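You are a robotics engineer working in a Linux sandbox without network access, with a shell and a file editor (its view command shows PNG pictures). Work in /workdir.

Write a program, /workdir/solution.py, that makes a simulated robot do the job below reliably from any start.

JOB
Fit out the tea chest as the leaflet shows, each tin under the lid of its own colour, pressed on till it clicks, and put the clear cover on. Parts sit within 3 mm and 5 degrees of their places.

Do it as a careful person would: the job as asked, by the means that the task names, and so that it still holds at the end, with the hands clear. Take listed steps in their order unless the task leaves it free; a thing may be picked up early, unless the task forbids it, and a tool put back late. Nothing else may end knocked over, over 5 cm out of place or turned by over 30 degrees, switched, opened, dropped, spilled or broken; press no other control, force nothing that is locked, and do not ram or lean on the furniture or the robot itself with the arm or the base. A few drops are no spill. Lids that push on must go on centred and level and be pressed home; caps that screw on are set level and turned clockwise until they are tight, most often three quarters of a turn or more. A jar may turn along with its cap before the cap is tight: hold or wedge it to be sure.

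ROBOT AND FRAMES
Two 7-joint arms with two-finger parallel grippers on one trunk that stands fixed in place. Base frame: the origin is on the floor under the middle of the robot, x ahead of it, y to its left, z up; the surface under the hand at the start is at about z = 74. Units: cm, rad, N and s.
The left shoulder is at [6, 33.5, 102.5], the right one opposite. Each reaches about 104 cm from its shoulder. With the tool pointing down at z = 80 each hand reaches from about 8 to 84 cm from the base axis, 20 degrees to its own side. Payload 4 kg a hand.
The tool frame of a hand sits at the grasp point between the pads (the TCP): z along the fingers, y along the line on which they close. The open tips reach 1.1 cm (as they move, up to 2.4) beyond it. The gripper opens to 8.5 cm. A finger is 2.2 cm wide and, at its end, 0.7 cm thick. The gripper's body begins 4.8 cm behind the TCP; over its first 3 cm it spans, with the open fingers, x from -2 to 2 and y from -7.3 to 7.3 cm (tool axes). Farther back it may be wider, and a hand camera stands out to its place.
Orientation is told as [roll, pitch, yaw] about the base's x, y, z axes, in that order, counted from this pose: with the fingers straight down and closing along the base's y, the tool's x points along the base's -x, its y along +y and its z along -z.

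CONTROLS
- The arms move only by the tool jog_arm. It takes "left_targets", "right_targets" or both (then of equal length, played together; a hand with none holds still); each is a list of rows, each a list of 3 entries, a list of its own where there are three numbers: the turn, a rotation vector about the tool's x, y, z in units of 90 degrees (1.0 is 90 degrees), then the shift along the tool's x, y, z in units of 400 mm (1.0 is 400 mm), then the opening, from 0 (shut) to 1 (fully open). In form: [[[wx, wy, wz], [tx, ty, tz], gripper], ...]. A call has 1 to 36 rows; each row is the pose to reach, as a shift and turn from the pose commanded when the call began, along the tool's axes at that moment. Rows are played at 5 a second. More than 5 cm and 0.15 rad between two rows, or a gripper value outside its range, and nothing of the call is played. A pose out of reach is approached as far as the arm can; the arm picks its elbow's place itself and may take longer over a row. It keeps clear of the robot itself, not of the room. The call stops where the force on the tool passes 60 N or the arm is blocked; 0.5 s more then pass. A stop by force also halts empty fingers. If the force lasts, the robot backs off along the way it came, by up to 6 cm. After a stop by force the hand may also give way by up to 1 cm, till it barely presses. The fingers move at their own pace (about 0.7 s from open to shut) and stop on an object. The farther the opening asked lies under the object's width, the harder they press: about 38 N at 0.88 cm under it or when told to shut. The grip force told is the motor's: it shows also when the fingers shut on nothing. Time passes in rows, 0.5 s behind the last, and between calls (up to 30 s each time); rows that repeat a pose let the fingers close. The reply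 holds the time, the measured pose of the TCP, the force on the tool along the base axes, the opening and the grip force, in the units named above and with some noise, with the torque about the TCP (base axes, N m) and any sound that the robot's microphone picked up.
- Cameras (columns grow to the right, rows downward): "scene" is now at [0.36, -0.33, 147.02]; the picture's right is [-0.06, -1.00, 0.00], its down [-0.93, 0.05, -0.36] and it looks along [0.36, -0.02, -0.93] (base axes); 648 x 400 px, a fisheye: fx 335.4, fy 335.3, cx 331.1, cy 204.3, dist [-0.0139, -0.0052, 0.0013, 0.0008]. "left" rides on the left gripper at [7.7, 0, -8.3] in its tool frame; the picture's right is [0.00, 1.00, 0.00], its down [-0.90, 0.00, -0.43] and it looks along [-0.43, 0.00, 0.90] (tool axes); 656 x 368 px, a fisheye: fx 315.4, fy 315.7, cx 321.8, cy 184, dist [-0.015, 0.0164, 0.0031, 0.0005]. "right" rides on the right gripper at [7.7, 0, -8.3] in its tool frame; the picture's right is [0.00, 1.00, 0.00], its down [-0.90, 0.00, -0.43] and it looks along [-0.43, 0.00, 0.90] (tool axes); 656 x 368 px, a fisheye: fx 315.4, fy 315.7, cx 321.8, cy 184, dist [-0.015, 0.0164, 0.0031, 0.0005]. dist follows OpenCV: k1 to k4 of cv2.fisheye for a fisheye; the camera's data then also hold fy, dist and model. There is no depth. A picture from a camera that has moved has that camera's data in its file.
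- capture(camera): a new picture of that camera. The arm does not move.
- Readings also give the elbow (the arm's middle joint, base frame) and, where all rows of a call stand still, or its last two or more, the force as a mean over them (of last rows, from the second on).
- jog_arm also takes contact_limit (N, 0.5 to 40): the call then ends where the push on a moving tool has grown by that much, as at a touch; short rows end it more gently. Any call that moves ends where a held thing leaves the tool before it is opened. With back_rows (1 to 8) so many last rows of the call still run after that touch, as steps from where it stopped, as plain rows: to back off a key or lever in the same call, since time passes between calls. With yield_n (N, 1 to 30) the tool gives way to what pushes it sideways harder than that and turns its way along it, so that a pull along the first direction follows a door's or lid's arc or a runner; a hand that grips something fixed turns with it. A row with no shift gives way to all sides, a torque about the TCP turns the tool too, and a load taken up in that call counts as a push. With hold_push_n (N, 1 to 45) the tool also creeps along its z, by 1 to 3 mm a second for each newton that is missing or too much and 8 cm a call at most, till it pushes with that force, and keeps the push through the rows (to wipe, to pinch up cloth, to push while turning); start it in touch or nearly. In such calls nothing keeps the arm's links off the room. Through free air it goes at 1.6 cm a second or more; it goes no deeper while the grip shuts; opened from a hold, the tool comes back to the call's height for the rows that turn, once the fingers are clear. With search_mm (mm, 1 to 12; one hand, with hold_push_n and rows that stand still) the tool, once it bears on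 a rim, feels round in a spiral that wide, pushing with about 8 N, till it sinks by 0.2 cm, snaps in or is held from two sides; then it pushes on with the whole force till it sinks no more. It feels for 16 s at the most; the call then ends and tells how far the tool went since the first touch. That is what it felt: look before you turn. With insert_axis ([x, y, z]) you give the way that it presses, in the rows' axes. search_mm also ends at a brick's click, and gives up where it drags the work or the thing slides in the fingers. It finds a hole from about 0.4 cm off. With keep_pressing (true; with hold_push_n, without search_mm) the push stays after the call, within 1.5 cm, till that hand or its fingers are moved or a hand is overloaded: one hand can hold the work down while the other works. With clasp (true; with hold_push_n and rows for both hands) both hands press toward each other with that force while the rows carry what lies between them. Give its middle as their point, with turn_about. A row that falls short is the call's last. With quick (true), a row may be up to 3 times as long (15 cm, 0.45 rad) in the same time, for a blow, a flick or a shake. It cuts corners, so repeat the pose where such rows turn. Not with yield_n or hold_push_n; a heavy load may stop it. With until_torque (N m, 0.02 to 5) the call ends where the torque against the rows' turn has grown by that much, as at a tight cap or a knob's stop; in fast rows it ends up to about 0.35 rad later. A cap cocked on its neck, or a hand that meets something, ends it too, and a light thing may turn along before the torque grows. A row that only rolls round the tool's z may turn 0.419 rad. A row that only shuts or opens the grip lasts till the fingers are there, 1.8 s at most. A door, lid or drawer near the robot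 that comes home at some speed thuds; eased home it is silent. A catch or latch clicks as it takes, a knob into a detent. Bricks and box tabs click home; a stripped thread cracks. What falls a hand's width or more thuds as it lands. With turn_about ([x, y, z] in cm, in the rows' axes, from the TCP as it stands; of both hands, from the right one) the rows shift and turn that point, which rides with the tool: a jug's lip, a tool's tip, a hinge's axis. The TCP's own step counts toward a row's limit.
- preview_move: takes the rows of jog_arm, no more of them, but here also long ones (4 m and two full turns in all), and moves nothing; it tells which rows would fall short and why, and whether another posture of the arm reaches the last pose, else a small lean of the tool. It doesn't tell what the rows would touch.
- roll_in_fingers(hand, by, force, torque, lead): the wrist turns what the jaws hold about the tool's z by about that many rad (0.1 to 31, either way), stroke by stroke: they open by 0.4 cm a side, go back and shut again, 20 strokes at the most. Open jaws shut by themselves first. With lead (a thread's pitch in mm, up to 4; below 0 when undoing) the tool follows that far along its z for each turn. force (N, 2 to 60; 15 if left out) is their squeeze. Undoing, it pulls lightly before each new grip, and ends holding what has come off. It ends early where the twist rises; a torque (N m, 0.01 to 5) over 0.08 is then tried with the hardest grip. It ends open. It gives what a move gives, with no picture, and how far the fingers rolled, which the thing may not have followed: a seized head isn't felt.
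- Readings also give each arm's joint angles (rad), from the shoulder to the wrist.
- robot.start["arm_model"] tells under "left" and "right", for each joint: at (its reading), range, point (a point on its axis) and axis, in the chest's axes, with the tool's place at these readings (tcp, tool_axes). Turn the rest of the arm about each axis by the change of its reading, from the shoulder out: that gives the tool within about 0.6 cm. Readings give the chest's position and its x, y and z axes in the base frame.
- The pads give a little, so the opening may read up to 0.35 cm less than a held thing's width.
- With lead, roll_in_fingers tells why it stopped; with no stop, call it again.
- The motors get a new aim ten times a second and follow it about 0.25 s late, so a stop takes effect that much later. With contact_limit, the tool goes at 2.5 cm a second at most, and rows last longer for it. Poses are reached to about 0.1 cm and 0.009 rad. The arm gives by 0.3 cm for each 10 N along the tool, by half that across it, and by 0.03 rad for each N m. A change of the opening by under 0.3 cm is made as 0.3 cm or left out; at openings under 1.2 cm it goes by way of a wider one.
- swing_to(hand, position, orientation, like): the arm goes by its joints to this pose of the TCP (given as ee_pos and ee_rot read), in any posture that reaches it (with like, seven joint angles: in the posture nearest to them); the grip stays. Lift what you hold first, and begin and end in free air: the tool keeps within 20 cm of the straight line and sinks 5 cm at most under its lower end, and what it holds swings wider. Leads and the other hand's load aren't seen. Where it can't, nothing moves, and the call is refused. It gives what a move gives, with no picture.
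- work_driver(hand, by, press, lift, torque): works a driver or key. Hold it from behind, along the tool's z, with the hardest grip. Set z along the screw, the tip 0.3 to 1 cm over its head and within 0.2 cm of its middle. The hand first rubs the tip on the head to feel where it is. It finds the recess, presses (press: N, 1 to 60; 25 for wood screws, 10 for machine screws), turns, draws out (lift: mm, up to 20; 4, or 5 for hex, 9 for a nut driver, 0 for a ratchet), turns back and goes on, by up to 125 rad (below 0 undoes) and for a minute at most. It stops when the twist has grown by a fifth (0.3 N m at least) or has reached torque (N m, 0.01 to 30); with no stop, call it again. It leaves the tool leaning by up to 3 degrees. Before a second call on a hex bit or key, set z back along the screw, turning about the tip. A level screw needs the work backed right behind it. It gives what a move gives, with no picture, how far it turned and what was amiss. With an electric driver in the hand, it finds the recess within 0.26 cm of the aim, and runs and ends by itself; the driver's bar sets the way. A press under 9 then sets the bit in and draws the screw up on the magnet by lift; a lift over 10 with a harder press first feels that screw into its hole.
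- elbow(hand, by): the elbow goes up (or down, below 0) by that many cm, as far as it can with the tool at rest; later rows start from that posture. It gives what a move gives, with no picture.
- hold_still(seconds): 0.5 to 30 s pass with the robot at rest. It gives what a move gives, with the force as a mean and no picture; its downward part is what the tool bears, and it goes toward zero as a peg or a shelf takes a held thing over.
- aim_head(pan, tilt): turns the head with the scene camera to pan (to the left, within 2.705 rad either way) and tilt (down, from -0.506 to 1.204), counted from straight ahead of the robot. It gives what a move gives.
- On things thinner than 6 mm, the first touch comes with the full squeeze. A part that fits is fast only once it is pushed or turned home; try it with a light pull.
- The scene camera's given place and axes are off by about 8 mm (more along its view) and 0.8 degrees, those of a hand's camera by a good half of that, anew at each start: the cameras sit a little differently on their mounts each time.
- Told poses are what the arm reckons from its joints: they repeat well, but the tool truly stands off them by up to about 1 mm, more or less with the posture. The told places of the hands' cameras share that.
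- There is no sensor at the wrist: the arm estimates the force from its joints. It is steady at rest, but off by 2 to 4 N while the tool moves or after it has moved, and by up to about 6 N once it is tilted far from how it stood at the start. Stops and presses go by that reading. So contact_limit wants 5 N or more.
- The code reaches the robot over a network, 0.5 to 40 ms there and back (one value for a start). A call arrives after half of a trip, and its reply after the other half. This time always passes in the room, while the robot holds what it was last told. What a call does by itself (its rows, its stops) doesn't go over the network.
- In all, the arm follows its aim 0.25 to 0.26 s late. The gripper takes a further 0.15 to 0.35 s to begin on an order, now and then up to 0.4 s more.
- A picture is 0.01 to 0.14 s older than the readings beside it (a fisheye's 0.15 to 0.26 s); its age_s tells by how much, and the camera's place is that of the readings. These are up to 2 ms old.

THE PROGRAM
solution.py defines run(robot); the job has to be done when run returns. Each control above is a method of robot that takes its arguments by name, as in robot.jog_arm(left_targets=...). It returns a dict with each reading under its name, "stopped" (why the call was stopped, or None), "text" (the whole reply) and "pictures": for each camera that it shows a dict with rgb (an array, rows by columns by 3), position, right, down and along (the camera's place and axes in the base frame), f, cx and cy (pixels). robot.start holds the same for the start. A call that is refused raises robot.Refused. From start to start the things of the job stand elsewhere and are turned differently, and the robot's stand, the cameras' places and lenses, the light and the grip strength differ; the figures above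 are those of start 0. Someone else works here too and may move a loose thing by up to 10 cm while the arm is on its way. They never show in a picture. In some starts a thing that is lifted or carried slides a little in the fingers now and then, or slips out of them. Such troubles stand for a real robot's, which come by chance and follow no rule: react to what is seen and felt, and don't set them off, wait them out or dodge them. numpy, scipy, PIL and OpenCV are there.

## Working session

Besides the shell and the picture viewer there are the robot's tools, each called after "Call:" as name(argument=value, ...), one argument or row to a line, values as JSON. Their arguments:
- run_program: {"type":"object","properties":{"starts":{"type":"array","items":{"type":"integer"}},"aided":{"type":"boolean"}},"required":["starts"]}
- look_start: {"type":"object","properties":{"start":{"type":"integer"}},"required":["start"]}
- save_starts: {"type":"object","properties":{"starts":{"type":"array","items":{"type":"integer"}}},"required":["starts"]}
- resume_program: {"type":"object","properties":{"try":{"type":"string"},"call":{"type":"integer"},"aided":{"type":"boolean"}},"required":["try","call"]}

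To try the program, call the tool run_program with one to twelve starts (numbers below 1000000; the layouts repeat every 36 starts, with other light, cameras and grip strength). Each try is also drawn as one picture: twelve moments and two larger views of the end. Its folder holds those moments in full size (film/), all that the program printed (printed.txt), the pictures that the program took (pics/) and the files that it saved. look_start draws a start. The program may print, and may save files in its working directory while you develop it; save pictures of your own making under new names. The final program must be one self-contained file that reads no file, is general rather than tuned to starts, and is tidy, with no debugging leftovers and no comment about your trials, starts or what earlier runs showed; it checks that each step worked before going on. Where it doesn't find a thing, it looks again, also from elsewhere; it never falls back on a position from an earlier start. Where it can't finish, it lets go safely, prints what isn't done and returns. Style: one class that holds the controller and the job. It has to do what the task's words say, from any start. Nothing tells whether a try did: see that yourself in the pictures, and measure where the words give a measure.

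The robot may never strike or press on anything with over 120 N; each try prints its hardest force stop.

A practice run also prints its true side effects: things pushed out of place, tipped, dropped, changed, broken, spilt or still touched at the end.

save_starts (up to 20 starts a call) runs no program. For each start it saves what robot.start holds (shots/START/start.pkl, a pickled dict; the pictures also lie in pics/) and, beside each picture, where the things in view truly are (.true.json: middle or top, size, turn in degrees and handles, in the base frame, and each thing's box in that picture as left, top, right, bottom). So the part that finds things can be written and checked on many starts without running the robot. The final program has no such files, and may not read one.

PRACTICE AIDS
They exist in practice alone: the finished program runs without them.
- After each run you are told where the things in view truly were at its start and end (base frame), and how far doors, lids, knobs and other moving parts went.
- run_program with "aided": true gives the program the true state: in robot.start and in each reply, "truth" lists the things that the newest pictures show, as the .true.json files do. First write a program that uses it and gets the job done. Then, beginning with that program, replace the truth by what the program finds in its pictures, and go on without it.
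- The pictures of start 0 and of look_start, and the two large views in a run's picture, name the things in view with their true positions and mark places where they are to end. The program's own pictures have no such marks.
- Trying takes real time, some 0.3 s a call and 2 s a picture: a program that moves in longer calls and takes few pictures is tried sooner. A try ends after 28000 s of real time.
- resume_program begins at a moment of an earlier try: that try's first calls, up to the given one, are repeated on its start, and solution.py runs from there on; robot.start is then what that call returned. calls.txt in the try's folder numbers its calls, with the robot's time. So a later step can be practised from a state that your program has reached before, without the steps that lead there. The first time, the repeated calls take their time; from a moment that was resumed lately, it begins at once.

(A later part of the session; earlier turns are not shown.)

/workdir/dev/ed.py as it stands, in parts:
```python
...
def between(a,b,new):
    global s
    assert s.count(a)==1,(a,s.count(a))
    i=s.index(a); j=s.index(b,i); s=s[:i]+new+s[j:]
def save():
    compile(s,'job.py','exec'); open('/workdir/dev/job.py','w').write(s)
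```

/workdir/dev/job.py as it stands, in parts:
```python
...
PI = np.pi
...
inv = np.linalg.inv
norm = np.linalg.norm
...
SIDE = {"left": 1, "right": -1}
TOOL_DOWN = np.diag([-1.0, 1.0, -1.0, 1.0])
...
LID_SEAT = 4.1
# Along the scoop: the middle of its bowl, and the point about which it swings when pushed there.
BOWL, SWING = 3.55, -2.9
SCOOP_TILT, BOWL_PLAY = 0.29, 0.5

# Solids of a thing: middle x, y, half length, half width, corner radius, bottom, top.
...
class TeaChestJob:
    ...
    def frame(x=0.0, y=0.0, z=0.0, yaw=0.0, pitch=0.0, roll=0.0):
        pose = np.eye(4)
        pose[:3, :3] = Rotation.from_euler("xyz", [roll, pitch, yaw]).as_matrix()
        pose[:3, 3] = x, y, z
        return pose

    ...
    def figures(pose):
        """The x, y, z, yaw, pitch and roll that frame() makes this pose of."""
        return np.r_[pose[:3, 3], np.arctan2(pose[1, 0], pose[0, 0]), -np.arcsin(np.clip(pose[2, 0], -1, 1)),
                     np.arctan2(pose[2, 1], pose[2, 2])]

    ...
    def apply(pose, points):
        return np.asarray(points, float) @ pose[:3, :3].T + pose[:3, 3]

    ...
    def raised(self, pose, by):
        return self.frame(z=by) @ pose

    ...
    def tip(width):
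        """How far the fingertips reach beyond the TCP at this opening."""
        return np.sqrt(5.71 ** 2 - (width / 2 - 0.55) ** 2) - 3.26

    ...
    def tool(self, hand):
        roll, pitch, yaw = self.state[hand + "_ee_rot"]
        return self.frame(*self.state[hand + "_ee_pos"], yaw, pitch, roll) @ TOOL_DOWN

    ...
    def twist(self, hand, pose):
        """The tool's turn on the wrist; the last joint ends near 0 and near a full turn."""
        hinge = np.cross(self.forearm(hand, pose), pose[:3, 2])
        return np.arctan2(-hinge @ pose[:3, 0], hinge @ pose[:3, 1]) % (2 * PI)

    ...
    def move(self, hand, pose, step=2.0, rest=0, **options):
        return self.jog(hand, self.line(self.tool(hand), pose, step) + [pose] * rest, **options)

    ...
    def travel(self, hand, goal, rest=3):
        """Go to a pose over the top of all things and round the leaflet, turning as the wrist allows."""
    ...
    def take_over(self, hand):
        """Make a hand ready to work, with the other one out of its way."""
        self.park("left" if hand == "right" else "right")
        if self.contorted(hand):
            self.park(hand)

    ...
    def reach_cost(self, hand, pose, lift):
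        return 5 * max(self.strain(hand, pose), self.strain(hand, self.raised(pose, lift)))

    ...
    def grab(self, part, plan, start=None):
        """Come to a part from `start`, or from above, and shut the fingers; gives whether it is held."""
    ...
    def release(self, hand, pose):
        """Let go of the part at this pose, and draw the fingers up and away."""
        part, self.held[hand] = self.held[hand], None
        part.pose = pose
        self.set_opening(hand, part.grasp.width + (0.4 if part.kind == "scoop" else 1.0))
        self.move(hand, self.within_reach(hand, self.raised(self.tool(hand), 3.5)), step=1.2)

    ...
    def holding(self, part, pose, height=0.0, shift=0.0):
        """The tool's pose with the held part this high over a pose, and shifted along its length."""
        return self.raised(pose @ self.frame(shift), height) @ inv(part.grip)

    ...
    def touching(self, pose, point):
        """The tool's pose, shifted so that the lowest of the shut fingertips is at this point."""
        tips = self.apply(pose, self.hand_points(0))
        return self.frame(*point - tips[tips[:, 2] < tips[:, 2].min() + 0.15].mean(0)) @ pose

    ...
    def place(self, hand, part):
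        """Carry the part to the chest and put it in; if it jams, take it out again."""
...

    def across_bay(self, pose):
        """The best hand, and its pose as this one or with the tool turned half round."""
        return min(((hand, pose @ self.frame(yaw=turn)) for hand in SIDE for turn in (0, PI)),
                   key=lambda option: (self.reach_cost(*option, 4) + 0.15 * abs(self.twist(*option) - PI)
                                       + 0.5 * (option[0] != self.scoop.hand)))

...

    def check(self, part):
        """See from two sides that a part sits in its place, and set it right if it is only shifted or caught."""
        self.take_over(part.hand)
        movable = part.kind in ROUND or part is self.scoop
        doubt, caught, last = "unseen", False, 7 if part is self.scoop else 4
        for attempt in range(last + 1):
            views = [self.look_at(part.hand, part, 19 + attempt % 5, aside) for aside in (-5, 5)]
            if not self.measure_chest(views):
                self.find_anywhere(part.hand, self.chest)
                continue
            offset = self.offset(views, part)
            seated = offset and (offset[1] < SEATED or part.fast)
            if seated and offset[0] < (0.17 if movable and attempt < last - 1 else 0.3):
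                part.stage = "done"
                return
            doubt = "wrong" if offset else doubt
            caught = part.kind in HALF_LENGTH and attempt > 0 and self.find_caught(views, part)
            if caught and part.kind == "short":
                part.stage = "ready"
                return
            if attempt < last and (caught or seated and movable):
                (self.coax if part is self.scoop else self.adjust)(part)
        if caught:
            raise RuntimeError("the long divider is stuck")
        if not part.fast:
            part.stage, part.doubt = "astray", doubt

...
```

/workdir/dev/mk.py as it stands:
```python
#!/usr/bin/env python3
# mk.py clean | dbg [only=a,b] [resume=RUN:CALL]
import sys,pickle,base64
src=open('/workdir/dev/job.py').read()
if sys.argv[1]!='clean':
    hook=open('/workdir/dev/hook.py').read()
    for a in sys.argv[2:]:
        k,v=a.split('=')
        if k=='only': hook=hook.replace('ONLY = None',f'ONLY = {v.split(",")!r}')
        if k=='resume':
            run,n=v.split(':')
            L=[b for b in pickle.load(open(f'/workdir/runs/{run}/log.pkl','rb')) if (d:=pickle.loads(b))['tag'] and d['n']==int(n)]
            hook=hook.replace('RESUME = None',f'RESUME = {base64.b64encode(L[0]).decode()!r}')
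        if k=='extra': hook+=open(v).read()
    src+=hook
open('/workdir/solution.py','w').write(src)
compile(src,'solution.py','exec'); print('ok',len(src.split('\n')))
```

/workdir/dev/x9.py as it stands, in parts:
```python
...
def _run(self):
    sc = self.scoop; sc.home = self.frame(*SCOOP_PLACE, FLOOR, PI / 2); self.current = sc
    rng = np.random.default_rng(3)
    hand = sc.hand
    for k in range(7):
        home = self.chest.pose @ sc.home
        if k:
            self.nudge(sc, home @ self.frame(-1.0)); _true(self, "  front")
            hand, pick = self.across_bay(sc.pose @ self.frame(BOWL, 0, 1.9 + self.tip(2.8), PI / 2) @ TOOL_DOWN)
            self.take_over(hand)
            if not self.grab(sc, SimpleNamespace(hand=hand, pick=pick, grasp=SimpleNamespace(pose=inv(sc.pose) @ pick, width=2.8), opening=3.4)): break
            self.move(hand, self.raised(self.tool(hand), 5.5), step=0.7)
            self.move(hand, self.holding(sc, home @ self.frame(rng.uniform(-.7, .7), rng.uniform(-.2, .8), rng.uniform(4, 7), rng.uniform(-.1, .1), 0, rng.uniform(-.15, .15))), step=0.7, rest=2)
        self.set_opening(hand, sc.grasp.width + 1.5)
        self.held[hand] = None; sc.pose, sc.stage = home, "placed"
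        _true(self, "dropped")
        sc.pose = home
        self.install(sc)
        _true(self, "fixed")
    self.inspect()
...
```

```bash
cd /workdir/dev; python3 - <<'E'
import sys; sys.path.insert(0,'/workdir/dev'); import ed; from ed import *
between("    def across_bay(self, pose):","    def check(self, part):",'''    def hand_for_bay(self, pose):
        """Make ready the hand that best takes this pose in the bay, either way round; gives the hand and its pose."""
        hand, pose = min(((hand, pose @ self.frame(yaw=turn)) for hand in SIDE for turn in (0, PI)),
                         key=lambda option: (self.reach_cost(*option, 4) + 0.15 * abs(self.twist(*option) - PI)
                                             + 0.5 * (option[0] != self.scoop.hand)))
        self.take_over(hand)
        self.scoop.hand = hand
        return hand, pose

    def nudge(self, scoop, ahead):
        """Push the scoop's bowl to this far ahead of its place, with an edge of the shut fingertips dipped into it."""
        home = self.chest.pose @ scoop.home
        start, end = self.apply(inv(home) @ scoop.pose, (BOWL, 0, 1.85)), np.array([BOWL + ahead, 0, 1.85])
        end += BOWL_PLAY * (end - start) / norm(end - start)
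        start[1] = min(start[1], 0.5)
        hand, dip = self.hand_for_bay(self.touching(home @ self.frame(roll=0.35) @ self.frame(yaw=PI / 2) @ TOOL_DOWN,
                                                    self.apply(home, start - (0, 0.2, 0))))
        self.opening[hand] = 0
        if self.travel(hand, self.raised(dip, 3)) and self.move(hand, dip, step=0.4, contact_limit=8):
            self.move(hand, self.frame(*home[:3, :3] @ (end - start)) @ dip, step=0.15, contact_limit=8)
        self.move(hand, self.raised(self.tool(hand), 4), step=0.5)

    def straighten(self, scoop, ahead):
        """Pinch the rim of the scoop's bowl, and set the scoop straight, this far ahead of its place."""
        goal = self.chest.pose @ scoop.home @ self.frame(ahead)
        off_wall = max(0, self.figures(inv(scoop.pose) @ goal)[3] - 0.12)
        hand, pick = self.hand_for_bay(scoop.pose @ self.frame(BOWL, 0, 1.9 + self.tip(2.8), PI / 2 + off_wall)
                                       @ TOOL_DOWN)
        grasp = SimpleNamespace(pose=inv(scoop.pose) @ pick, width=2.8)
        if self.grab(scoop, SimpleNamespace(hand=hand, pick=pick, grasp=grasp, opening=3.4)):
            self.move(hand, self.holding(scoop, goal, 0.05), step=0.1, rest=2, contact_limit=10)
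            self.release(hand, goal)

    def coax(self, scoop):
        """Get the scoop nearer to its place in the bay, where the fingers have no room beside its handle.

        Pushed at its bowl, it swings about a point of the handle. If that point is too far aside,
        the scoop has to go to the front first, which leaves room for a finger behind the bowl.
        """
        home = self.chest.pose @ scoop.home
        ahead, aside, _ = self.apply(inv(home) @ scoop.pose, (SWING, 0, 0)) - (SWING, 0, 0)
        if abs(aside) < 0.28:
            self.nudge(scoop, 0)
        elif ahead > -0.7:
            self.nudge(scoop, -1.05)
        else:
            self.straighten(scoop, -0.8)
        scoop.pose = home

''')
rep("""# Along the scoop: the middle of its bowl, and the point about which it swings when pushed there.
BOWL, SWING = 3.55, -2.9
SCOOP_TILT, BOWL_PLAY = 0.29, 0.5
""","""# Along the scoop: the middle of its bowl, and the point about which it swings when pushed there.
BOWL, SWING = 3.55, -2.9
SCOOP_TILT, BOWL_PLAY = 0.29, np.array([0.5, 0.63, 0])
""")
rep("""        doubt, caught, last = "unseen", False, 7 if part is self.scoop else 4
""","""        doubt, caught, seated, last = "unseen", False, False, 7 if part is self.scoop else 4
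""")
rep("""        if caught:
            raise RuntimeError("the long divider is stuck")
""","""        if caught or seated and part is self.scoop:
            raise RuntimeError(f"the {part.name} is stuck")
""")
save()
s=open('x9.py').read()
s=s.replace("self.nudge(sc, home @ self.frame(-1.0))","self.nudge(sc, -1.05)").replace("across_bay","hand_for_bay").replace("range(7)","range(10)")
open('x9.py','w').write(s)
E
cd ..; python3 dev/mk.py dbg resume=041_start71:388 extra=/workdir/dev/x9.py
```

```text
ok 2070
```

Call:
resume_program(
  try="041_start71",
  call=388,
  aided=true,
)

```text
start 71: the program ran to its end; ended at 820 s after 50 calls; force stops 0; side effects: none; picture: runs/049_start71/film.png
truly, at the start (base frame, cm): tea chest middle [63.3, -7.6, 76.1], turned -91.0 degrees; short divider middle [70.5, 25.3, 77.5], turned -92.0 degrees; short divider middle [73.5, 25.2, 77.5], turned -92.0 degrees; short divider middle [76.5, 25.1, 77.5], turned -92.0 degrees; long divider middle [79.5, 24.9, 77.5], turned -92.0 degrees; red tea tin middle [61.7, 20.7, 76.6], turned 55.0 degrees; green tea tin middle [44.4, 5.1, 76.6], turned 58.0 degrees; yellow tea tin middle [94.5, 29.0, 76.6], turned 150.0 degrees; blue tea tin middle [50.7, 23.6, 76.6], turned 124.0 degrees; white tea tin middle [49.0, 39.1, 76.6], turned -9.0 degrees; purple tea tin middle [57.4, 46.6, 76.6], turned -150.0 degrees; tea scoop middle [76.8, 2.4, 75.1], turned 161.0 degrees; clear chest cover middle [77.9, -37.4, 77.0], turned -91.0 degrees; red tin lid middle [55.6, -44.6, 74.6], turned 83.0 degrees; green tin lid middle [64.5, -39.6, 74.6], turned -148.0 degrees; yellow tin lid middle [39.4, -37.9, 74.6], turned -72.0 degrees
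truly, at the end (base frame, cm): tea chest middle [63.3, -7.6, 76.1], turned -91.0 degrees; short divider middle [63.5, -2.0, 76.4], turned 179.0 degrees; short divider middle [63.3, -8.5, 76.4], turned 179.0 degrees; short divider middle [63.2, -15.0, 76.4], turned 179.0 degrees; long divider middle [63.4, -5.8, 76.4], turned -91.0 degrees; red tea tin middle [66.8, 1.2, 77.3], turned 51.0 degrees; green tea tin middle [66.6, -5.3, 77.3], turned 43.0 degrees; yellow tea tin middle [66.6, -11.8, 77.3], turned 36.0 degrees; blue tea tin middle [60.4, 1.3, 77.3], turned 99.0 degrees; white tea tin middle [60.2, -5.3, 77.3], turned -51.0 degrees; purple tea tin middle [60.0, -11.8, 77.3], turned 158.0 degrees; tea scoop middle [63.0, -17.9, 75.8], turned -90.0 degrees; clear chest cover middle [77.9, -37.4, 77.0], turned -91.0 degrees; red tin lid middle [66.8, 1.2, 79.6], turned 127.0 degrees; green tin lid middle [66.7, -5.3, 79.7], turned -124.0 degrees; yellow tin lid middle [66.6, -11.8, 79.6], turned -51.0 degrees
TRUE dropped -0.02 -1.16 +0.4  z 75.8 tilt 0 chest [63.3, -7.6, 76.1] call 391
TRUE fixed +0.15 +0.04 +0.4  z 75.8 tilt 0 chest [63.3, -7.6, 76.1] call 406
TRUE   front +0.08 -0.96 -0.6  z 75.8 tilt 0 chest [63.3, -7.6, 76.1] call 412
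calls 438 cpu 22 robot time 820.4
```

```bash
cd /workdir; grep -E "TRUE|offset|!!|MISSED|Trace|Error|FOUND|FETCH|SHOVE" runs/049_start71/log.txt | cut -c1-170 | head -90
```

```text
TRUE dropped -0.02 -1.16 +0.4  z 75.8 tilt 0 chest [63.3, -7.6, 76.1] call 391
    offset scoop 1.17,-0.02 (10.14 -1.11 0.75 | 90.1 -0.0 0.0)
    offset scoop 0.09,+0.00 (10.24 0.08 0.75 | 90.3 -0.0 0.0)
TRUE fixed +0.15 +0.04 +0.4  z 75.8 tilt 0 chest [63.3, -7.6, 76.1] call 406
TRUE   front +0.08 -0.96 -0.6  z 75.8 tilt 0 chest [63.3, -7.6, 76.1] call 412
   MISSED scoop call 418
    offset red lid 0.06,+0.03 (-8.90 3.29 4.85 | -45.0 -0.0 0.0)
    offset green lid 0.11,+0.17 (-2.46 3.28 4.85 | -45.0 -0.0 0.0)
    offset yellow lid 0.12,+0.06 (4.07 3.34 4.85 | -45.0 -0.0 0.0)
    offset blue lid 0.13,+0.04 (-8.85 -3.12 4.85 | -45.0 -0.0 0.0)
    offset white lid 0.10,+0.05 (-2.26 -3.20 4.85 | -45.0 -0.0 0.0)
    offset purple lid 0.07,+0.05 (4.19 -3.20 4.85 | -45.0 -0.0 0.0)
    offset scoop 1.02,-0.01 (10.18 -0.96 0.75 | 90.0 -0.0 0.0)
    offset scoop 1.03,+0.01 (10.21 -0.97 0.75 | 89.8 -0.0 0.0)
    offset scoop 0.13,-0.05 (10.26 0.01 0.75 | 91.7 -0.0 0.0)
```

```bash
cd /workdir; ls runs | tail -5; grep -n "" runs/049_start71/log.txt | sed -n '1,200p' | tail -80
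```

```text
045_start67
046_start67
047_start67
048_start71
049_start71
121:    fit scoop 0.18 (64.32 -17.04 74.92 | 6.0 -0.0 0.0) err[2.42 0.66 0.22] 7.0deg shift (0.00 0.00 0.00 | 0.0 -0.0 0.0)
122:    fit scoop 0.12 (63.17 -16.58 74.99 | -2.9 -0.0 0.0) err[1.27 1.12 0.29] -1.9deg shift (0.00 0.00 0.00 | 0.0 -0.0 0.0)
123:    fit scoop 0.08 (63.19 -16.55 75.07 | -3.8 -0.0 0.0) err[1.29 1.15 0.37] -2.8deg shift (0.00 0.00 0.00 | 0.0 -0.0 0.0)
124:    fit scoop 0.25 (62.53 -16.57 75.00 | -3.4 -0.0 0.0) err[0.63 1.13 0.3 ] -2.4deg shift (0.00 0.00 0.00 | 0.0 -0.0 0.0)
125:    fit scoop 0.15 (62.43 -16.55 75.16 | -4.1 -0.0 0.0) err[0.53 1.15 0.46] -3.1deg shift (0.00 0.00 0.00 | 0.0 -0.0 0.0)
126:    fit scoop 0.15 (63.64 -16.64 74.91 | -4.2 -0.0 0.0) err[1.74 1.06 0.21] -3.2deg shift (0.00 0.00 0.00 | 0.0 -0.0 0.0)
127:    fit scoop 0.10 (63.56 -16.66 74.93 | -5.5 -0.0 0.0) err[1.66 1.04 0.23] -4.5deg shift (0.00 0.00 0.00 | 0.0 -0.0 0.0)
128:    fit scoop 0.42 (62.13 -16.56 75.11 | -3.7 -0.0 0.0) err[0.23 1.14 0.41] -2.7deg shift (0.00 0.00 0.00 | 0.0 -0.0 0.0)
129:    fit scoop 0.34 (62.13 -16.57 75.27 | -4.0 -0.0 0.0) err[0.23 1.13 0.57] -3.0deg shift (0.00 0.00 0.00 | 0.0 -0.0 0.0)
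130:    fit scoop 0.26 (64.39 -16.70 74.79 | -4.6 -0.0 0.0) err[2.49 1.   0.09] -3.6deg shift (0.00 0.00 0.00 | 0.0 -0.0 0.0)
131:    fit scoop 0.12 (64.48 -16.69 74.73 | -4.9 -0.0 0.0) err[2.58 1.01 0.03] -3.9deg shift (0.00 0.00 0.00 | 0.0 -0.0 0.0)
132:    offset scoop 1.17,-0.02 (10.14 -1.11 0.75 | 90.1 -0.0 0.0)
133:  [396] t733 park>travel 25  L [40.84 50.93 97.07] [-0.002, 0.004, -3.138] F[0.7, 0.3, 0.2] w8.48 g0.0
134:  [397] t737 nudge>travel 19  R [ 65.48 -17.85  82.26] [-0.002, -0.349, 1.55] F[0.6, 3.0, 3.5] w0.0 g33.6
135:  [398] t739 nudge>move 8 {'contact_limit': 8} R [ 65.5  -17.89  79.27] [-0.002, -0.349, 1.55] F[-1.9, 1.2, 1.9] w0.0 g34.0
136:  [399] t742 nudge>move 12 {'contact_limit': 8} R [ 67.21 -18.02  79.24] [0.007, -0.349, 1.546] F[-2.3, 3.1, 1.3] w0.0 g34.2
137:  [400] t744 nudge>move 8  R [ 67.26 -18.03  83.2 ] [0.005, -0.349, 1.546] F[-0.2, 2.0, -0.8] w0.0 g33.8
138:  [401] t747 look_at>travel 9  R [ 68.15 -15.85  86.55] [-0.001, 0.293, 1.548] F[-1.3, 1.7, 1.1] w8.51 g0.2
139:  [402] look right (look_at)
140:  [403] t748 look_at>travel 6  R [ 58.29 -15.57  86.63] [-0.002, 0.302, 1.547] F[0.2, 0.0, 0.4] w8.51 g0.1
141:  [404] look right (look_at)
142:    fit chest 0.98 (63.33 -7.65 74.00 | -91.4 -0.0 0.0) err[ 0.03 -0.05  0.  ] -0.4deg shift (0.00 0.00 0.00 | 0.0 -0.0 0.0)
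143:    fit chest 0.96 (63.33 -7.65 74.00 | -91.4 -0.0 0.0) err[ 0.03 -0.05  0.  ] -0.4deg shift (0.00 0.00 0.00 | 0.0 -0.0 0.0)
144:    fit scoop 0.81 (63.17 -17.87 74.75 | -1.2 -0.0 0.0) err[0.07 0.03 0.05] -0.2deg shift (0.00 0.00 0.00 | 0.0 -0.0 0.0)
145:    fit scoop 0.88 (63.16 -17.88 74.75 | -1.0 -0.0 0.0) err[0.06 0.02 0.05] -0.0deg shift (0.00 0.00 0.00 | 0.0 -0.0 0.0)
146:    fit scoop 0.58 (63.12 -17.89 74.83 | -1.1 -0.0 0.0) err[0.02 0.01 0.13] -0.1deg shift (0.00 0.00 0.00 | 0.0 -0.0 0.0)
147:    fit scoop 0.88 (63.16 -17.88 74.75 | -1.0 -0.0 0.0) err[0.06 0.02 0.05] -0.0deg shift (0.00 0.00 0.00 | 0.0 -0.0 0.0)
148:    fit scoop 0.79 (63.17 -17.87 74.74 | -1.2 -0.0 0.0) err[0.07 0.03 0.04] -0.2deg shift (0.00 0.00 0.00 | 0.0 -0.0 0.0)
149:    fit scoop 0.88 (63.16 -17.88 74.75 | -1.0 -0.0 0.0) err[0.06 0.02 0.05] -0.0deg shift (0.00 0.00 0.00 | 0.0 -0.0 0.0)
150:    fit scoop 0.38 (62.48 -17.88 74.76 | -1.6 -0.0 0.0) err[-0.62  0.02  0.06] -0.6deg shift (0.00 0.00 0.00 | 0.0 -0.0 0.0)
151:    fit scoop 0.35 (62.49 -17.86 74.64 | -0.9 -0.0 0.0) err[-0.61  0.04 -0.06] 0.1deg shift (0.00 0.00 0.00 | 0.0 -0.0 0.0)
152:    fit scoop 0.29 (64.17 -17.91 74.93 | -1.0 -0.0 0.0) err[ 1.07 -0.01  0.23] -0.0deg shift (0.00 0.00 0.00 | 0.0 -0.0 0.0)
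153:    fit scoop 0.27 (64.24 -17.92 74.95 | -0.9 -0.0 0.0) err[ 1.14 -0.02  0.25] 0.1deg shift (0.00 0.00 0.00 | 0.0 -0.0 0.0)
154:    fit scoop 0.86 (63.16 -17.88 74.75 | -1.1 -0.0 0.0) err[0.06 0.02 0.05] -0.1deg shift (0.00 0.00 0.00 | 0.0 -0.0 0.0)
155:    fit scoop 0.88 (63.16 -17.88 74.75 | -1.0 -0.0 0.0) err[0.06 0.02 0.05] -0.0deg shift (0.00 0.00 0.00 | 0.0 -0.0 0.0)
156:    fit scoop 0.54 (62.96 -17.94 75.20 | -1.0 -0.0 0.0) err[-0.14 -0.04  0.5 ] 0.0deg shift (0.00 0.00 0.00 | 0.0 -0.0 0.0)
157:    fit scoop 0.88 (63.16 -17.89 74.76 | -1.0 -0.0 0.0) err[0.06 0.01 0.06] -0.0deg shift (0.00 0.00 0.00 | 0.0 -0.0 0.0)
158:    fit scoop 0.84 (63.17 -17.88 74.74 | -1.0 -0.0 0.0) err[0.07 0.02 0.04] -0.0deg shift (0.00 0.00 0.00 | 0.0 -0.0 0.0)
159:    fit scoop 0.88 (63.16 -17.88 74.75 | -1.0 -0.0 0.0) err[0.06 0.02 0.05] -0.0deg shift (0.00 0.00 0.00 | 0.0 -0.0 0.0)
160:    fit scoop 0.25 (62.27 -17.92 75.17 | 0.6 -0.0 0.0) err[-0.83 -0.02  0.47] 1.6deg shift (0.00 0.00 0.00 | 0.0 -0.0 0.0)
161:    fit scoop 0.31 (62.27 -17.92 75.29 | -0.1 -0.0 0.0) err[-0.83 -0.02  0.59] 0.9deg shift (0.00 0.00 0.00 | 0.0 -0.0 0.0)
162:    fit scoop 0.36 (64.19 -17.92 74.83 | -1.3 -0.0 0.0) err[ 1.09 -0.02  0.13] -0.3deg shift (0.00 0.00 0.00 | 0.0 -0.0 0.0)
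163:    fit scoop 0.25 (64.23 -17.91 74.89 | -0.9 -0.0 0.0) err[ 1.13 -0.01  0.19] 0.1deg shift (0.00 0.00 0.00 | 0.0 -0.0 0.0)
164:    fit scoop 0.77 (63.18 -17.73 74.73 | -3.5 -0.0 0.0) err[0.08 0.17 0.03] -2.5deg shift (0.00 0.00 0.00 | 0.0 -0.0 0.0)
165:    fit scoop 0.63 (63.17 -17.77 74.74 | -3.0 -0.0 0.0) err[0.07 0.13 0.04] -2.0deg shift (0.00 0.00 0.00 | 0.0 -0.0 0.0)
166:    fit scoop 0.45 (62.91 -17.84 75.32 | -3.9 -0.0 0.0) err[-0.19  0.06  0.62] -2.9deg shift (0.00 0.00 0.00 | 0.0 -0.0 0.0)
167:    fit scoop 0.28 (62.91 -17.84 75.30 | -3.2 -0.0 0.0) err[-0.19  0.06  0.6 ] -2.2deg shift (0.00 0.00 0.00 | 0.0 -0.0 0.0)
168:    fit scoop 0.81 (63.18 -17.72 74.72 | -3.6 -0.0 0.0) err[0.08 0.18 0.02] -2.6deg shift (0.00 0.00 0.00 | 0.0 -0.0 0.0)
169:    fit scoop 0.64 (63.17 -17.77 74.74 | -3.0 -0.0 0.0) err[0.07 0.13 0.04] -2.0deg shift (0.00 0.00 0.00 | 0.0 -0.0 0.0)
170:    fit scoop 0.33 (62.42 -17.80 74.84 | -5.3 -0.0 0.0) err[-0.68  0.1   0.14] -4.3deg shift (0.00 0.00 0.00 | 0.0 -0.0 0.0)
171:    fit scoop 0.27 (62.48 -17.83 74.82 | -4.6 -0.0 0.0) err[-0.62  0.07  0.12] -3.6deg shift (0.00 0.00 0.00 | 0.0 -0.0 0.0)
172:    fit scoop 0.42 (64.36 -17.83 74.63 | -4.0 -0.0 0.0) err[ 1.26  0.07 -0.07] -3.0deg shift (0.00 0.00 0.00 | 0.0 -0.0 0.0)
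173:    fit scoop 0.31 (64.50 -17.89 74.38 | -4.3 -0.0 0.0) err[ 1.4   0.01 -0.32] -3.3deg shift (0.00 0.00 0.00 | 0.0 -0.0 0.0)
174:    fit scoop 0.67 (63.24 -17.21 74.74 | -12.1 -0.0 0.0) err[0.14 0.69 0.04] -11.1deg shift (0.00 0.00 0.00 | 0.0 -0.0 0.0)
175:    fit scoop 0.63 (63.24 -17.21 74.74 | -12.0 -0.0 0.0) err[0.14 0.69 0.04] -11.0deg shift (0.00 0.00 0.00 | 0.0 -0.0 0.0)
176:    fit scoop 0.40 (62.89 -17.35 75.49 | -12.5 -0.0 0.0) err[-0.21  0.55  0.79] -11.5deg shift (0.00 0.00 0.00 | 0.0 -0.0 0.0)
177:    fit scoop 0.25 (62.92 -17.31 75.44 | -12.1 -0.0 0.0) err[-0.18  0.59  0.74] -11.1deg shift (0.00 0.00 0.00 | 0.0 -0.0 0.0)
178:    fit scoop 0.63 (63.26 -17.15 74.73 | -13.0 -0.0 0.0) err[0.16 0.75 0.03] -12.0deg shift (0.00 0.00 0.00 | 0.0 -0.0 0.0)
179:    fit scoop 0.60 (63.26 -17.13 74.74 | -13.3 -0.0 0.0) err[0.16 0.77 0.04] -12.3deg shift (0.00 0.00 0.00 | 0.0 -0.0 0.0)
180:    fit scoop 0.19 (62.33 -17.19 74.74 | -14.0 -0.0 0.0) err[-0.77  0.71  0.04] -13.0deg shift (0.00 0.00 0.00 | 0.0 -0.0 0.0)
181:    fit scoop 0.19 (62.37 -17.19 74.49 | -14.9 -0.0 0.0) err[-0.73  0.71 -0.21] -13.9deg shift (0.00 0.00 0.00 | 0.0 -0.0 0.0)
182:    fit scoop 0.41 (64.39 -17.32 74.74 | -13.5 -0.0 0.0) err[1.29 0.58 0.04] -12.5deg shift (0.00 0.00 0.00 | 0.0 -0.0 0.0)
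183:    fit scoop 0.21 (64.40 -17.36 74.79 | -14.9 -0.0 0.0) err[1.3  0.54 0.09] -13.9deg shift (0.00 0.00 0.00 | 0.0 -0.0 0.0)
184:    fit scoop 0.58 (63.18 -17.86 74.71 | -0.9 -0.0 0.0) err[0.08 0.04 0.01] 0.1deg shift (0.00 0.00 0.00 | 0.0 -0.0 0.0)
185:    fit scoop 0.90 (63.16 -17.88 74.75 | -1.0 -0.0 0.0) err[0.06 0.02 0.05] -0.0deg shift (0.00 0.00 0.00 | 0.0 -0.0 0.0)
186:    fit scoop 0.40 (62.64 -17.68 74.79 | 2.9 -0.0 0.0) err[-0.46  0.22  0.09] 3.9deg shift (0.00 0.00 0.00 | 0.0 -0.0 0.0)
187:    fit scoop 0.33 (62.61 -17.67 74.75 | 3.2 -0.0 0.0) err[-0.49  0.23  0.05] 4.2deg shift (0.00 0.00 0.00 | 0.0 -0.0 0.0)
188:    fit scoop 0.46 (63.40 -17.78 75.32 | 2.3 -0.0 0.0) err[0.3  0.12 0.62] 3.3deg shift (0.00 0.00 0.00 | 0.0 -0.0 0.0)
189:    fit scoop 0.35 (63.35 -17.79 75.20 | 1.6 -0.0 0.0) err[0.25 0.11 0.5 ] 2.6deg shift (0.00 0.00 0.00 | 0.0 -0.0 0.0)
190:    fit scoop 0.37 (62.45 -17.70 74.75 | 2.8 -0.0 0.0) err[-0.65  0.2   0.05] 3.8deg shift (0.00 0.00 0.00 | 0.0 -0.0 0.0)
191:    fit scoop 0.37 (62.50 -17.68 74.64 | 2.6 -0.0 0.0) err[-0.6   0.22 -0.06] 3.6deg shift (0.00 0.00 0.00 | 0.0 -0.0 0.0)
192:    fit scoop 0.42 (64.15 -17.60 74.83 | 3.9 -0.0 0.0) err[1.05 0.3  0.13] 4.9deg shift (0.00 0.00 0.00 | 0.0 -0.0 0.0)
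193:    fit scoop 0.33 (64.14 -17.63 74.76 | 2.9 -0.0 0.0) err[1.04 0.27 0.06] 3.9deg shift (0.00 0.00 0.00 | 0.0 -0.0 0.0)
194:    fit scoop 0.53 (63.20 -17.73 74.78 | 2.5 -0.0 0.0) err[0.1  0.17 0.08] 3.5deg shift (0.00 0.00 0.00 | 0.0 -0.0 0.0)
195:    fit scoop 0.37 (63.21 -17.70 74.89 | 2.4 -0.0 0.0) err[0.11 0.2  0.19] 3.4deg shift (0.00 0.00 0.00 | 0.0 -0.0 0.0)
196:    fit scoop 0.39 (62.64 -17.74 74.89 | 4.8 -0.0 0.0) err[-0.46  0.16  0.19] 5.8deg shift (0.00 0.00 0.00 | 0.0 -0.0 0.0)
197:    fit scoop 0.36 (62.60 -17.68 74.77 | 3.5 -0.0 0.0) err[-0.5   0.22  0.07] 4.5deg shift (0.00 0.00 0.00 | 0.0 -0.0 0.0)
198:    fit scoop 0.35 (63.53 -17.77 75.16 | 6.6 -0.0 0.0) err[0.43 0.13 0.46] 7.6deg shift (0.00 0.00 0.00 | 0.0 -0.0 0.0)
199:    fit scoop 0.32 (63.54 -17.76 75.56 | 6.8 -0.0 0.0) err[0.44 0.14 0.86] 7.8deg shift (0.00 0.00 0.00 | 0.0 -0.0 0.0)
200:    fit scoop 0.37 (62.38 -17.73 74.79 | 4.7 -0.0 0.0) err[-0.72  0.17  0.09] 5.7deg shift (0.00 0.00 0.00 | 0.0 -0.0 0.0)
```

```bash
cd /workdir; cat dev/x9.py; grep -n "def " dev/job.py
```

```text
def _true(J, tag):
    J.look_at(J.scoop.hand, J.chest, 26)
    T = J.robot.truth; ch = [t for t in T if t['name'] == 'tea chest'][0]; sc = [t for t in T if t['name'] == 'tea scoop']
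    if not sc: print("TRUE", tag, "unseen"); return
    sc = sc[0]
    f = J.figures(J.chest.pose); pose = J.frame(*ch['centre'][:2], 0, f[3]); p = J.apply(inv(pose), sc['centre'])
    print("TRUE %s %+.2f %+.2f %+.1f  z %.1f tilt %s chest %s call %d" % (tag, p[0] - 10.15, p[1], (sc['yaw'] - np.degrees(f[3]) + 180) % 360 - 180, p[2], sc['tilt'], ch['centre'], J.robot.n))
    if abs(p[2] - 75.85) < 0.1: J.scoop.pose = J.frame(sc['centre'][0], sc['centre'][1], 74.75, np.radians(sc['yaw'] + 90))

def _run(self):
    sc = self.scoop; sc.home = self.frame(*SCOOP_PLACE, FLOOR, PI / 2); self.current = sc
    rng = np.random.default_rng(3)
    hand = sc.hand
    for k in range(10):
        home = self.chest.pose @ sc.home
        if k:
            self.nudge(sc, -1.05); _true(self, "  front")
            hand, pick = self.hand_for_bay(sc.pose @ self.frame(BOWL, 0, 1.9 + self.tip(2.8), PI / 2) @ TOOL_DOWN)
            self.take_over(hand)
            if not self.grab(sc, SimpleNamespace(hand=hand, pick=pick, grasp=SimpleNamespace(pose=inv(sc.pose) @ pick, width=2.8), opening=3.4)): break
            self.move(hand, self.raised(self.tool(hand), 5.5), step=0.7)
            self.move(hand, self.holding(sc, home @ self.frame(rng.uniform(-.7, .7), rng.uniform(-.2, .8), rng.uniform(4, 7), rng.uniform(-.1, .1), 0, rng.uniform(-.15, .15))), step=0.7, rest=2)
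        self.set_opening(hand, sc.grasp.width + 1.5)
        self.held[hand] = None; sc.pose, sc.stage = home, "placed"
        _true(self, "dropped")
        sc.pose = home
        self.install(sc)
        _true(self, "fixed")
    self.inspect()
Debug.run = _run
117:    def __init__(self, robot):
139:    def thing(self, kind, colour=None, home=()):
149:    def frame(x=0.0, y=0.0, z=0.0, yaw=0.0, pitch=0.0, roll=0.0):
156:    def figures(pose):
162:    def apply(pose, points):
165:    def turned(self, pose, point, *angles):
169:    def raised(self, pose, by):
173:    def tip(width):
177:    def hand_solids(self, width):
185:    def hand_points(self, width):
199:    def skin(solids, spacing):
201:        def steps(half):
221:    def opaque(thing):
225:    def middle(self, thing):
229:    def known(self, but):
234:    def scenery(self, but):
237:    def clearance(self, points, scenery):
250:    def sight(self, eye, points, scenery):
271:    def hidden(self, eye, points, scenery):
276:    def look(self, camera):
280:    def view_of(self, camera, picture):
293:    def past_load(self, view):
300:    def project(view, points, pose=None):
311:    def inside(view, pixels, margin):
318:    def sample(image, pixels):
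324:    def colour_shares(self, view):
350:    def marks(self, thing):
355:        def grid(xs, ys, zs):
358:        def ring(radius, z, span=PI, x=0.0, n=12):
362:        def border(a, b, z, n=5):
399:    def match(self, view, marks, places):
414:    def spots(self, step, near=None, within=0.0):
424:    def off_plumb(view, spots):
428:    def search(self, view, thing, near=None, within=13.0):
440:        def rate(places, groups):
445:        def vacant(spots):
479:    def paints(thing):
487:    def depths(self, view, scenery):
499:    def evidence(self, view, part):
519:    def agreement(self, clues, skin, turns, places, blur):
536:    def intrusion(self, part, near):
543:    def search_fallen(self, views, part, near=None, within=20.0):
581:    def lights(self, views, thing, points):
590:    def gap_contrast(self, views, thing, pose):
597:    def hollowness(self, views, part, pose):
609:    def on_edges(self, views, part, pose):
617:    def settled(self, views, part, pose):
643:    def box_edges(eye, x, a, b, z, back, front, inward=False):
663:    def round_edges(eye, x, radius, z, back, front):
675:    def board_edges(self, eye, half):
684:    def outline(self, thing, eye):
717:    def trace(self, view, edges, pose, camera, reach):
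745:    def fit(self, views, thing, pose, slack, reaches, pivot=None, mount_slack=0.0):
758:        def unpack(values):
763:        def misses(values):
806:    def fit_level(self, views, thing, pose, reaches=(9, 6, 4, 2.5, 2), rise=0.0):
814:    def tool(self, hand):
819:    def stance(pose):
825:    def posed(self, stance):
830:    def yaw(self, pose):
834:    def to_wrist(hand, pose):
839:    def bearing(hand, point):
843:    def forearm(self, hand, pose):
851:    def twist(self, hand, pose):
857:    def nearest(height):
863:    def strain(self, hand, pose):
874:    def jog(self, hand, poses, **options):
894:    def line(self, start, end, step, turn=0.0):
901:    def move(self, hand, pose, step=2.0, rest=0, **options):
904:    def bulk(self, hand):
911:    def leaflet_room(self, points):
916:    def off_leaflet(self, pose, points):
922:    def within_reach(self, hand, pose):
929:    def travel(self, hand, goal, rest=3):
931:        def aloft(pose):
950:    def set_opening(self, hand, width):
954:    def contorted(self, hand):
959:    def park(self, hand):
968:    def take_over(self, hand):
974:    def viewpoint(self, hand, target, yaw, distance, pitch=0.3):
986:    def look_at(self, hand, thing, distance, aside=0.0):
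995:    def survey(self, hand, point, distance, aside=0):
1009:    def head_views(self, blinds=()):
1020:    def overview(self, things):
1035:    def note(self, thing, pose):
1051:    def calibrate(self, hand):
1071:    def locate(self, view, part):
1090:    def locate_neighbours(self, view, part):
1095:    def find(self, hand, thing):
1106:    def find_anywhere(self, hand, thing):
1113:    def find_fallen(self, part):
1141:    def grasps(self, part):
1156:    def homes(self, part):
1163:    def reach_cost(self, hand, pose, lift):
1166:    def plan(self, part):
1196:    def holds(self, hand):
1208:    def lookout(self, hand, part, pick, higher):
1217:    def approach(self, part):
1239:    def grab(self, part, plan, start=None):
1264:    def pick(self, part, plan, start=None):
1273:    def release(self, hand, pose):
1280:    def unhandiness(self, points, hands):
1286:    def free_place(self, hand, part, attitude, tried):
1306:    def put_down(self, hand):
1322:    def pinches(self, part):
1348:    def room(self, tools, points, scenery):
1354:    def surroundings(self, part):
1358:    def misses(part, pick):
1362:    def plan_fetch(self, part):
1403:    def sweeps(self, points, scenery):
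1415:    def plan_shove(self, part):
1448:    def shove(self, part):
1460:    def plan_passing(self, giver, part, given):
1487:    def hand_over(self, giver, part, plan):
1502:    def recover(self, part):
1534:    def measure_grip(self, view, part):
1548:    def measure_chest(self, views):
1555:    def line_up(self, hand, part):
1557:        def effort(home):
1587:    def holding(self, part, pose, height=0.0, shift=0.0):
1591:    def height_over(self, part, pose):
1594:    def lower(self, part, target, depth):
1606:    def work_home(self, divider, target):
1614:    def touching(self, pose, point):
1619:    def press(self, hand, lid):
1633:    def place(self, hand, part):
1656:    def offset(self, views, part):
1668:    def find_caught(self, views, divider):
1679:    def adjust(self, part):
1694:    def hand_for_bay(self, pose):
1703:    def nudge(self, scoop, ahead):
1716:    def straighten(self, scoop, ahead):
1727:    def coax(self, scoop):
1743:    def check(self, part):
1770:    def inspect(self):
1782:    def bring(self, part):
1795:    def stand_down(self):
1805:    def install(self, part):
1823:    def take_stock(self):
1831:    def run(self):
1843:def run(robot):
```

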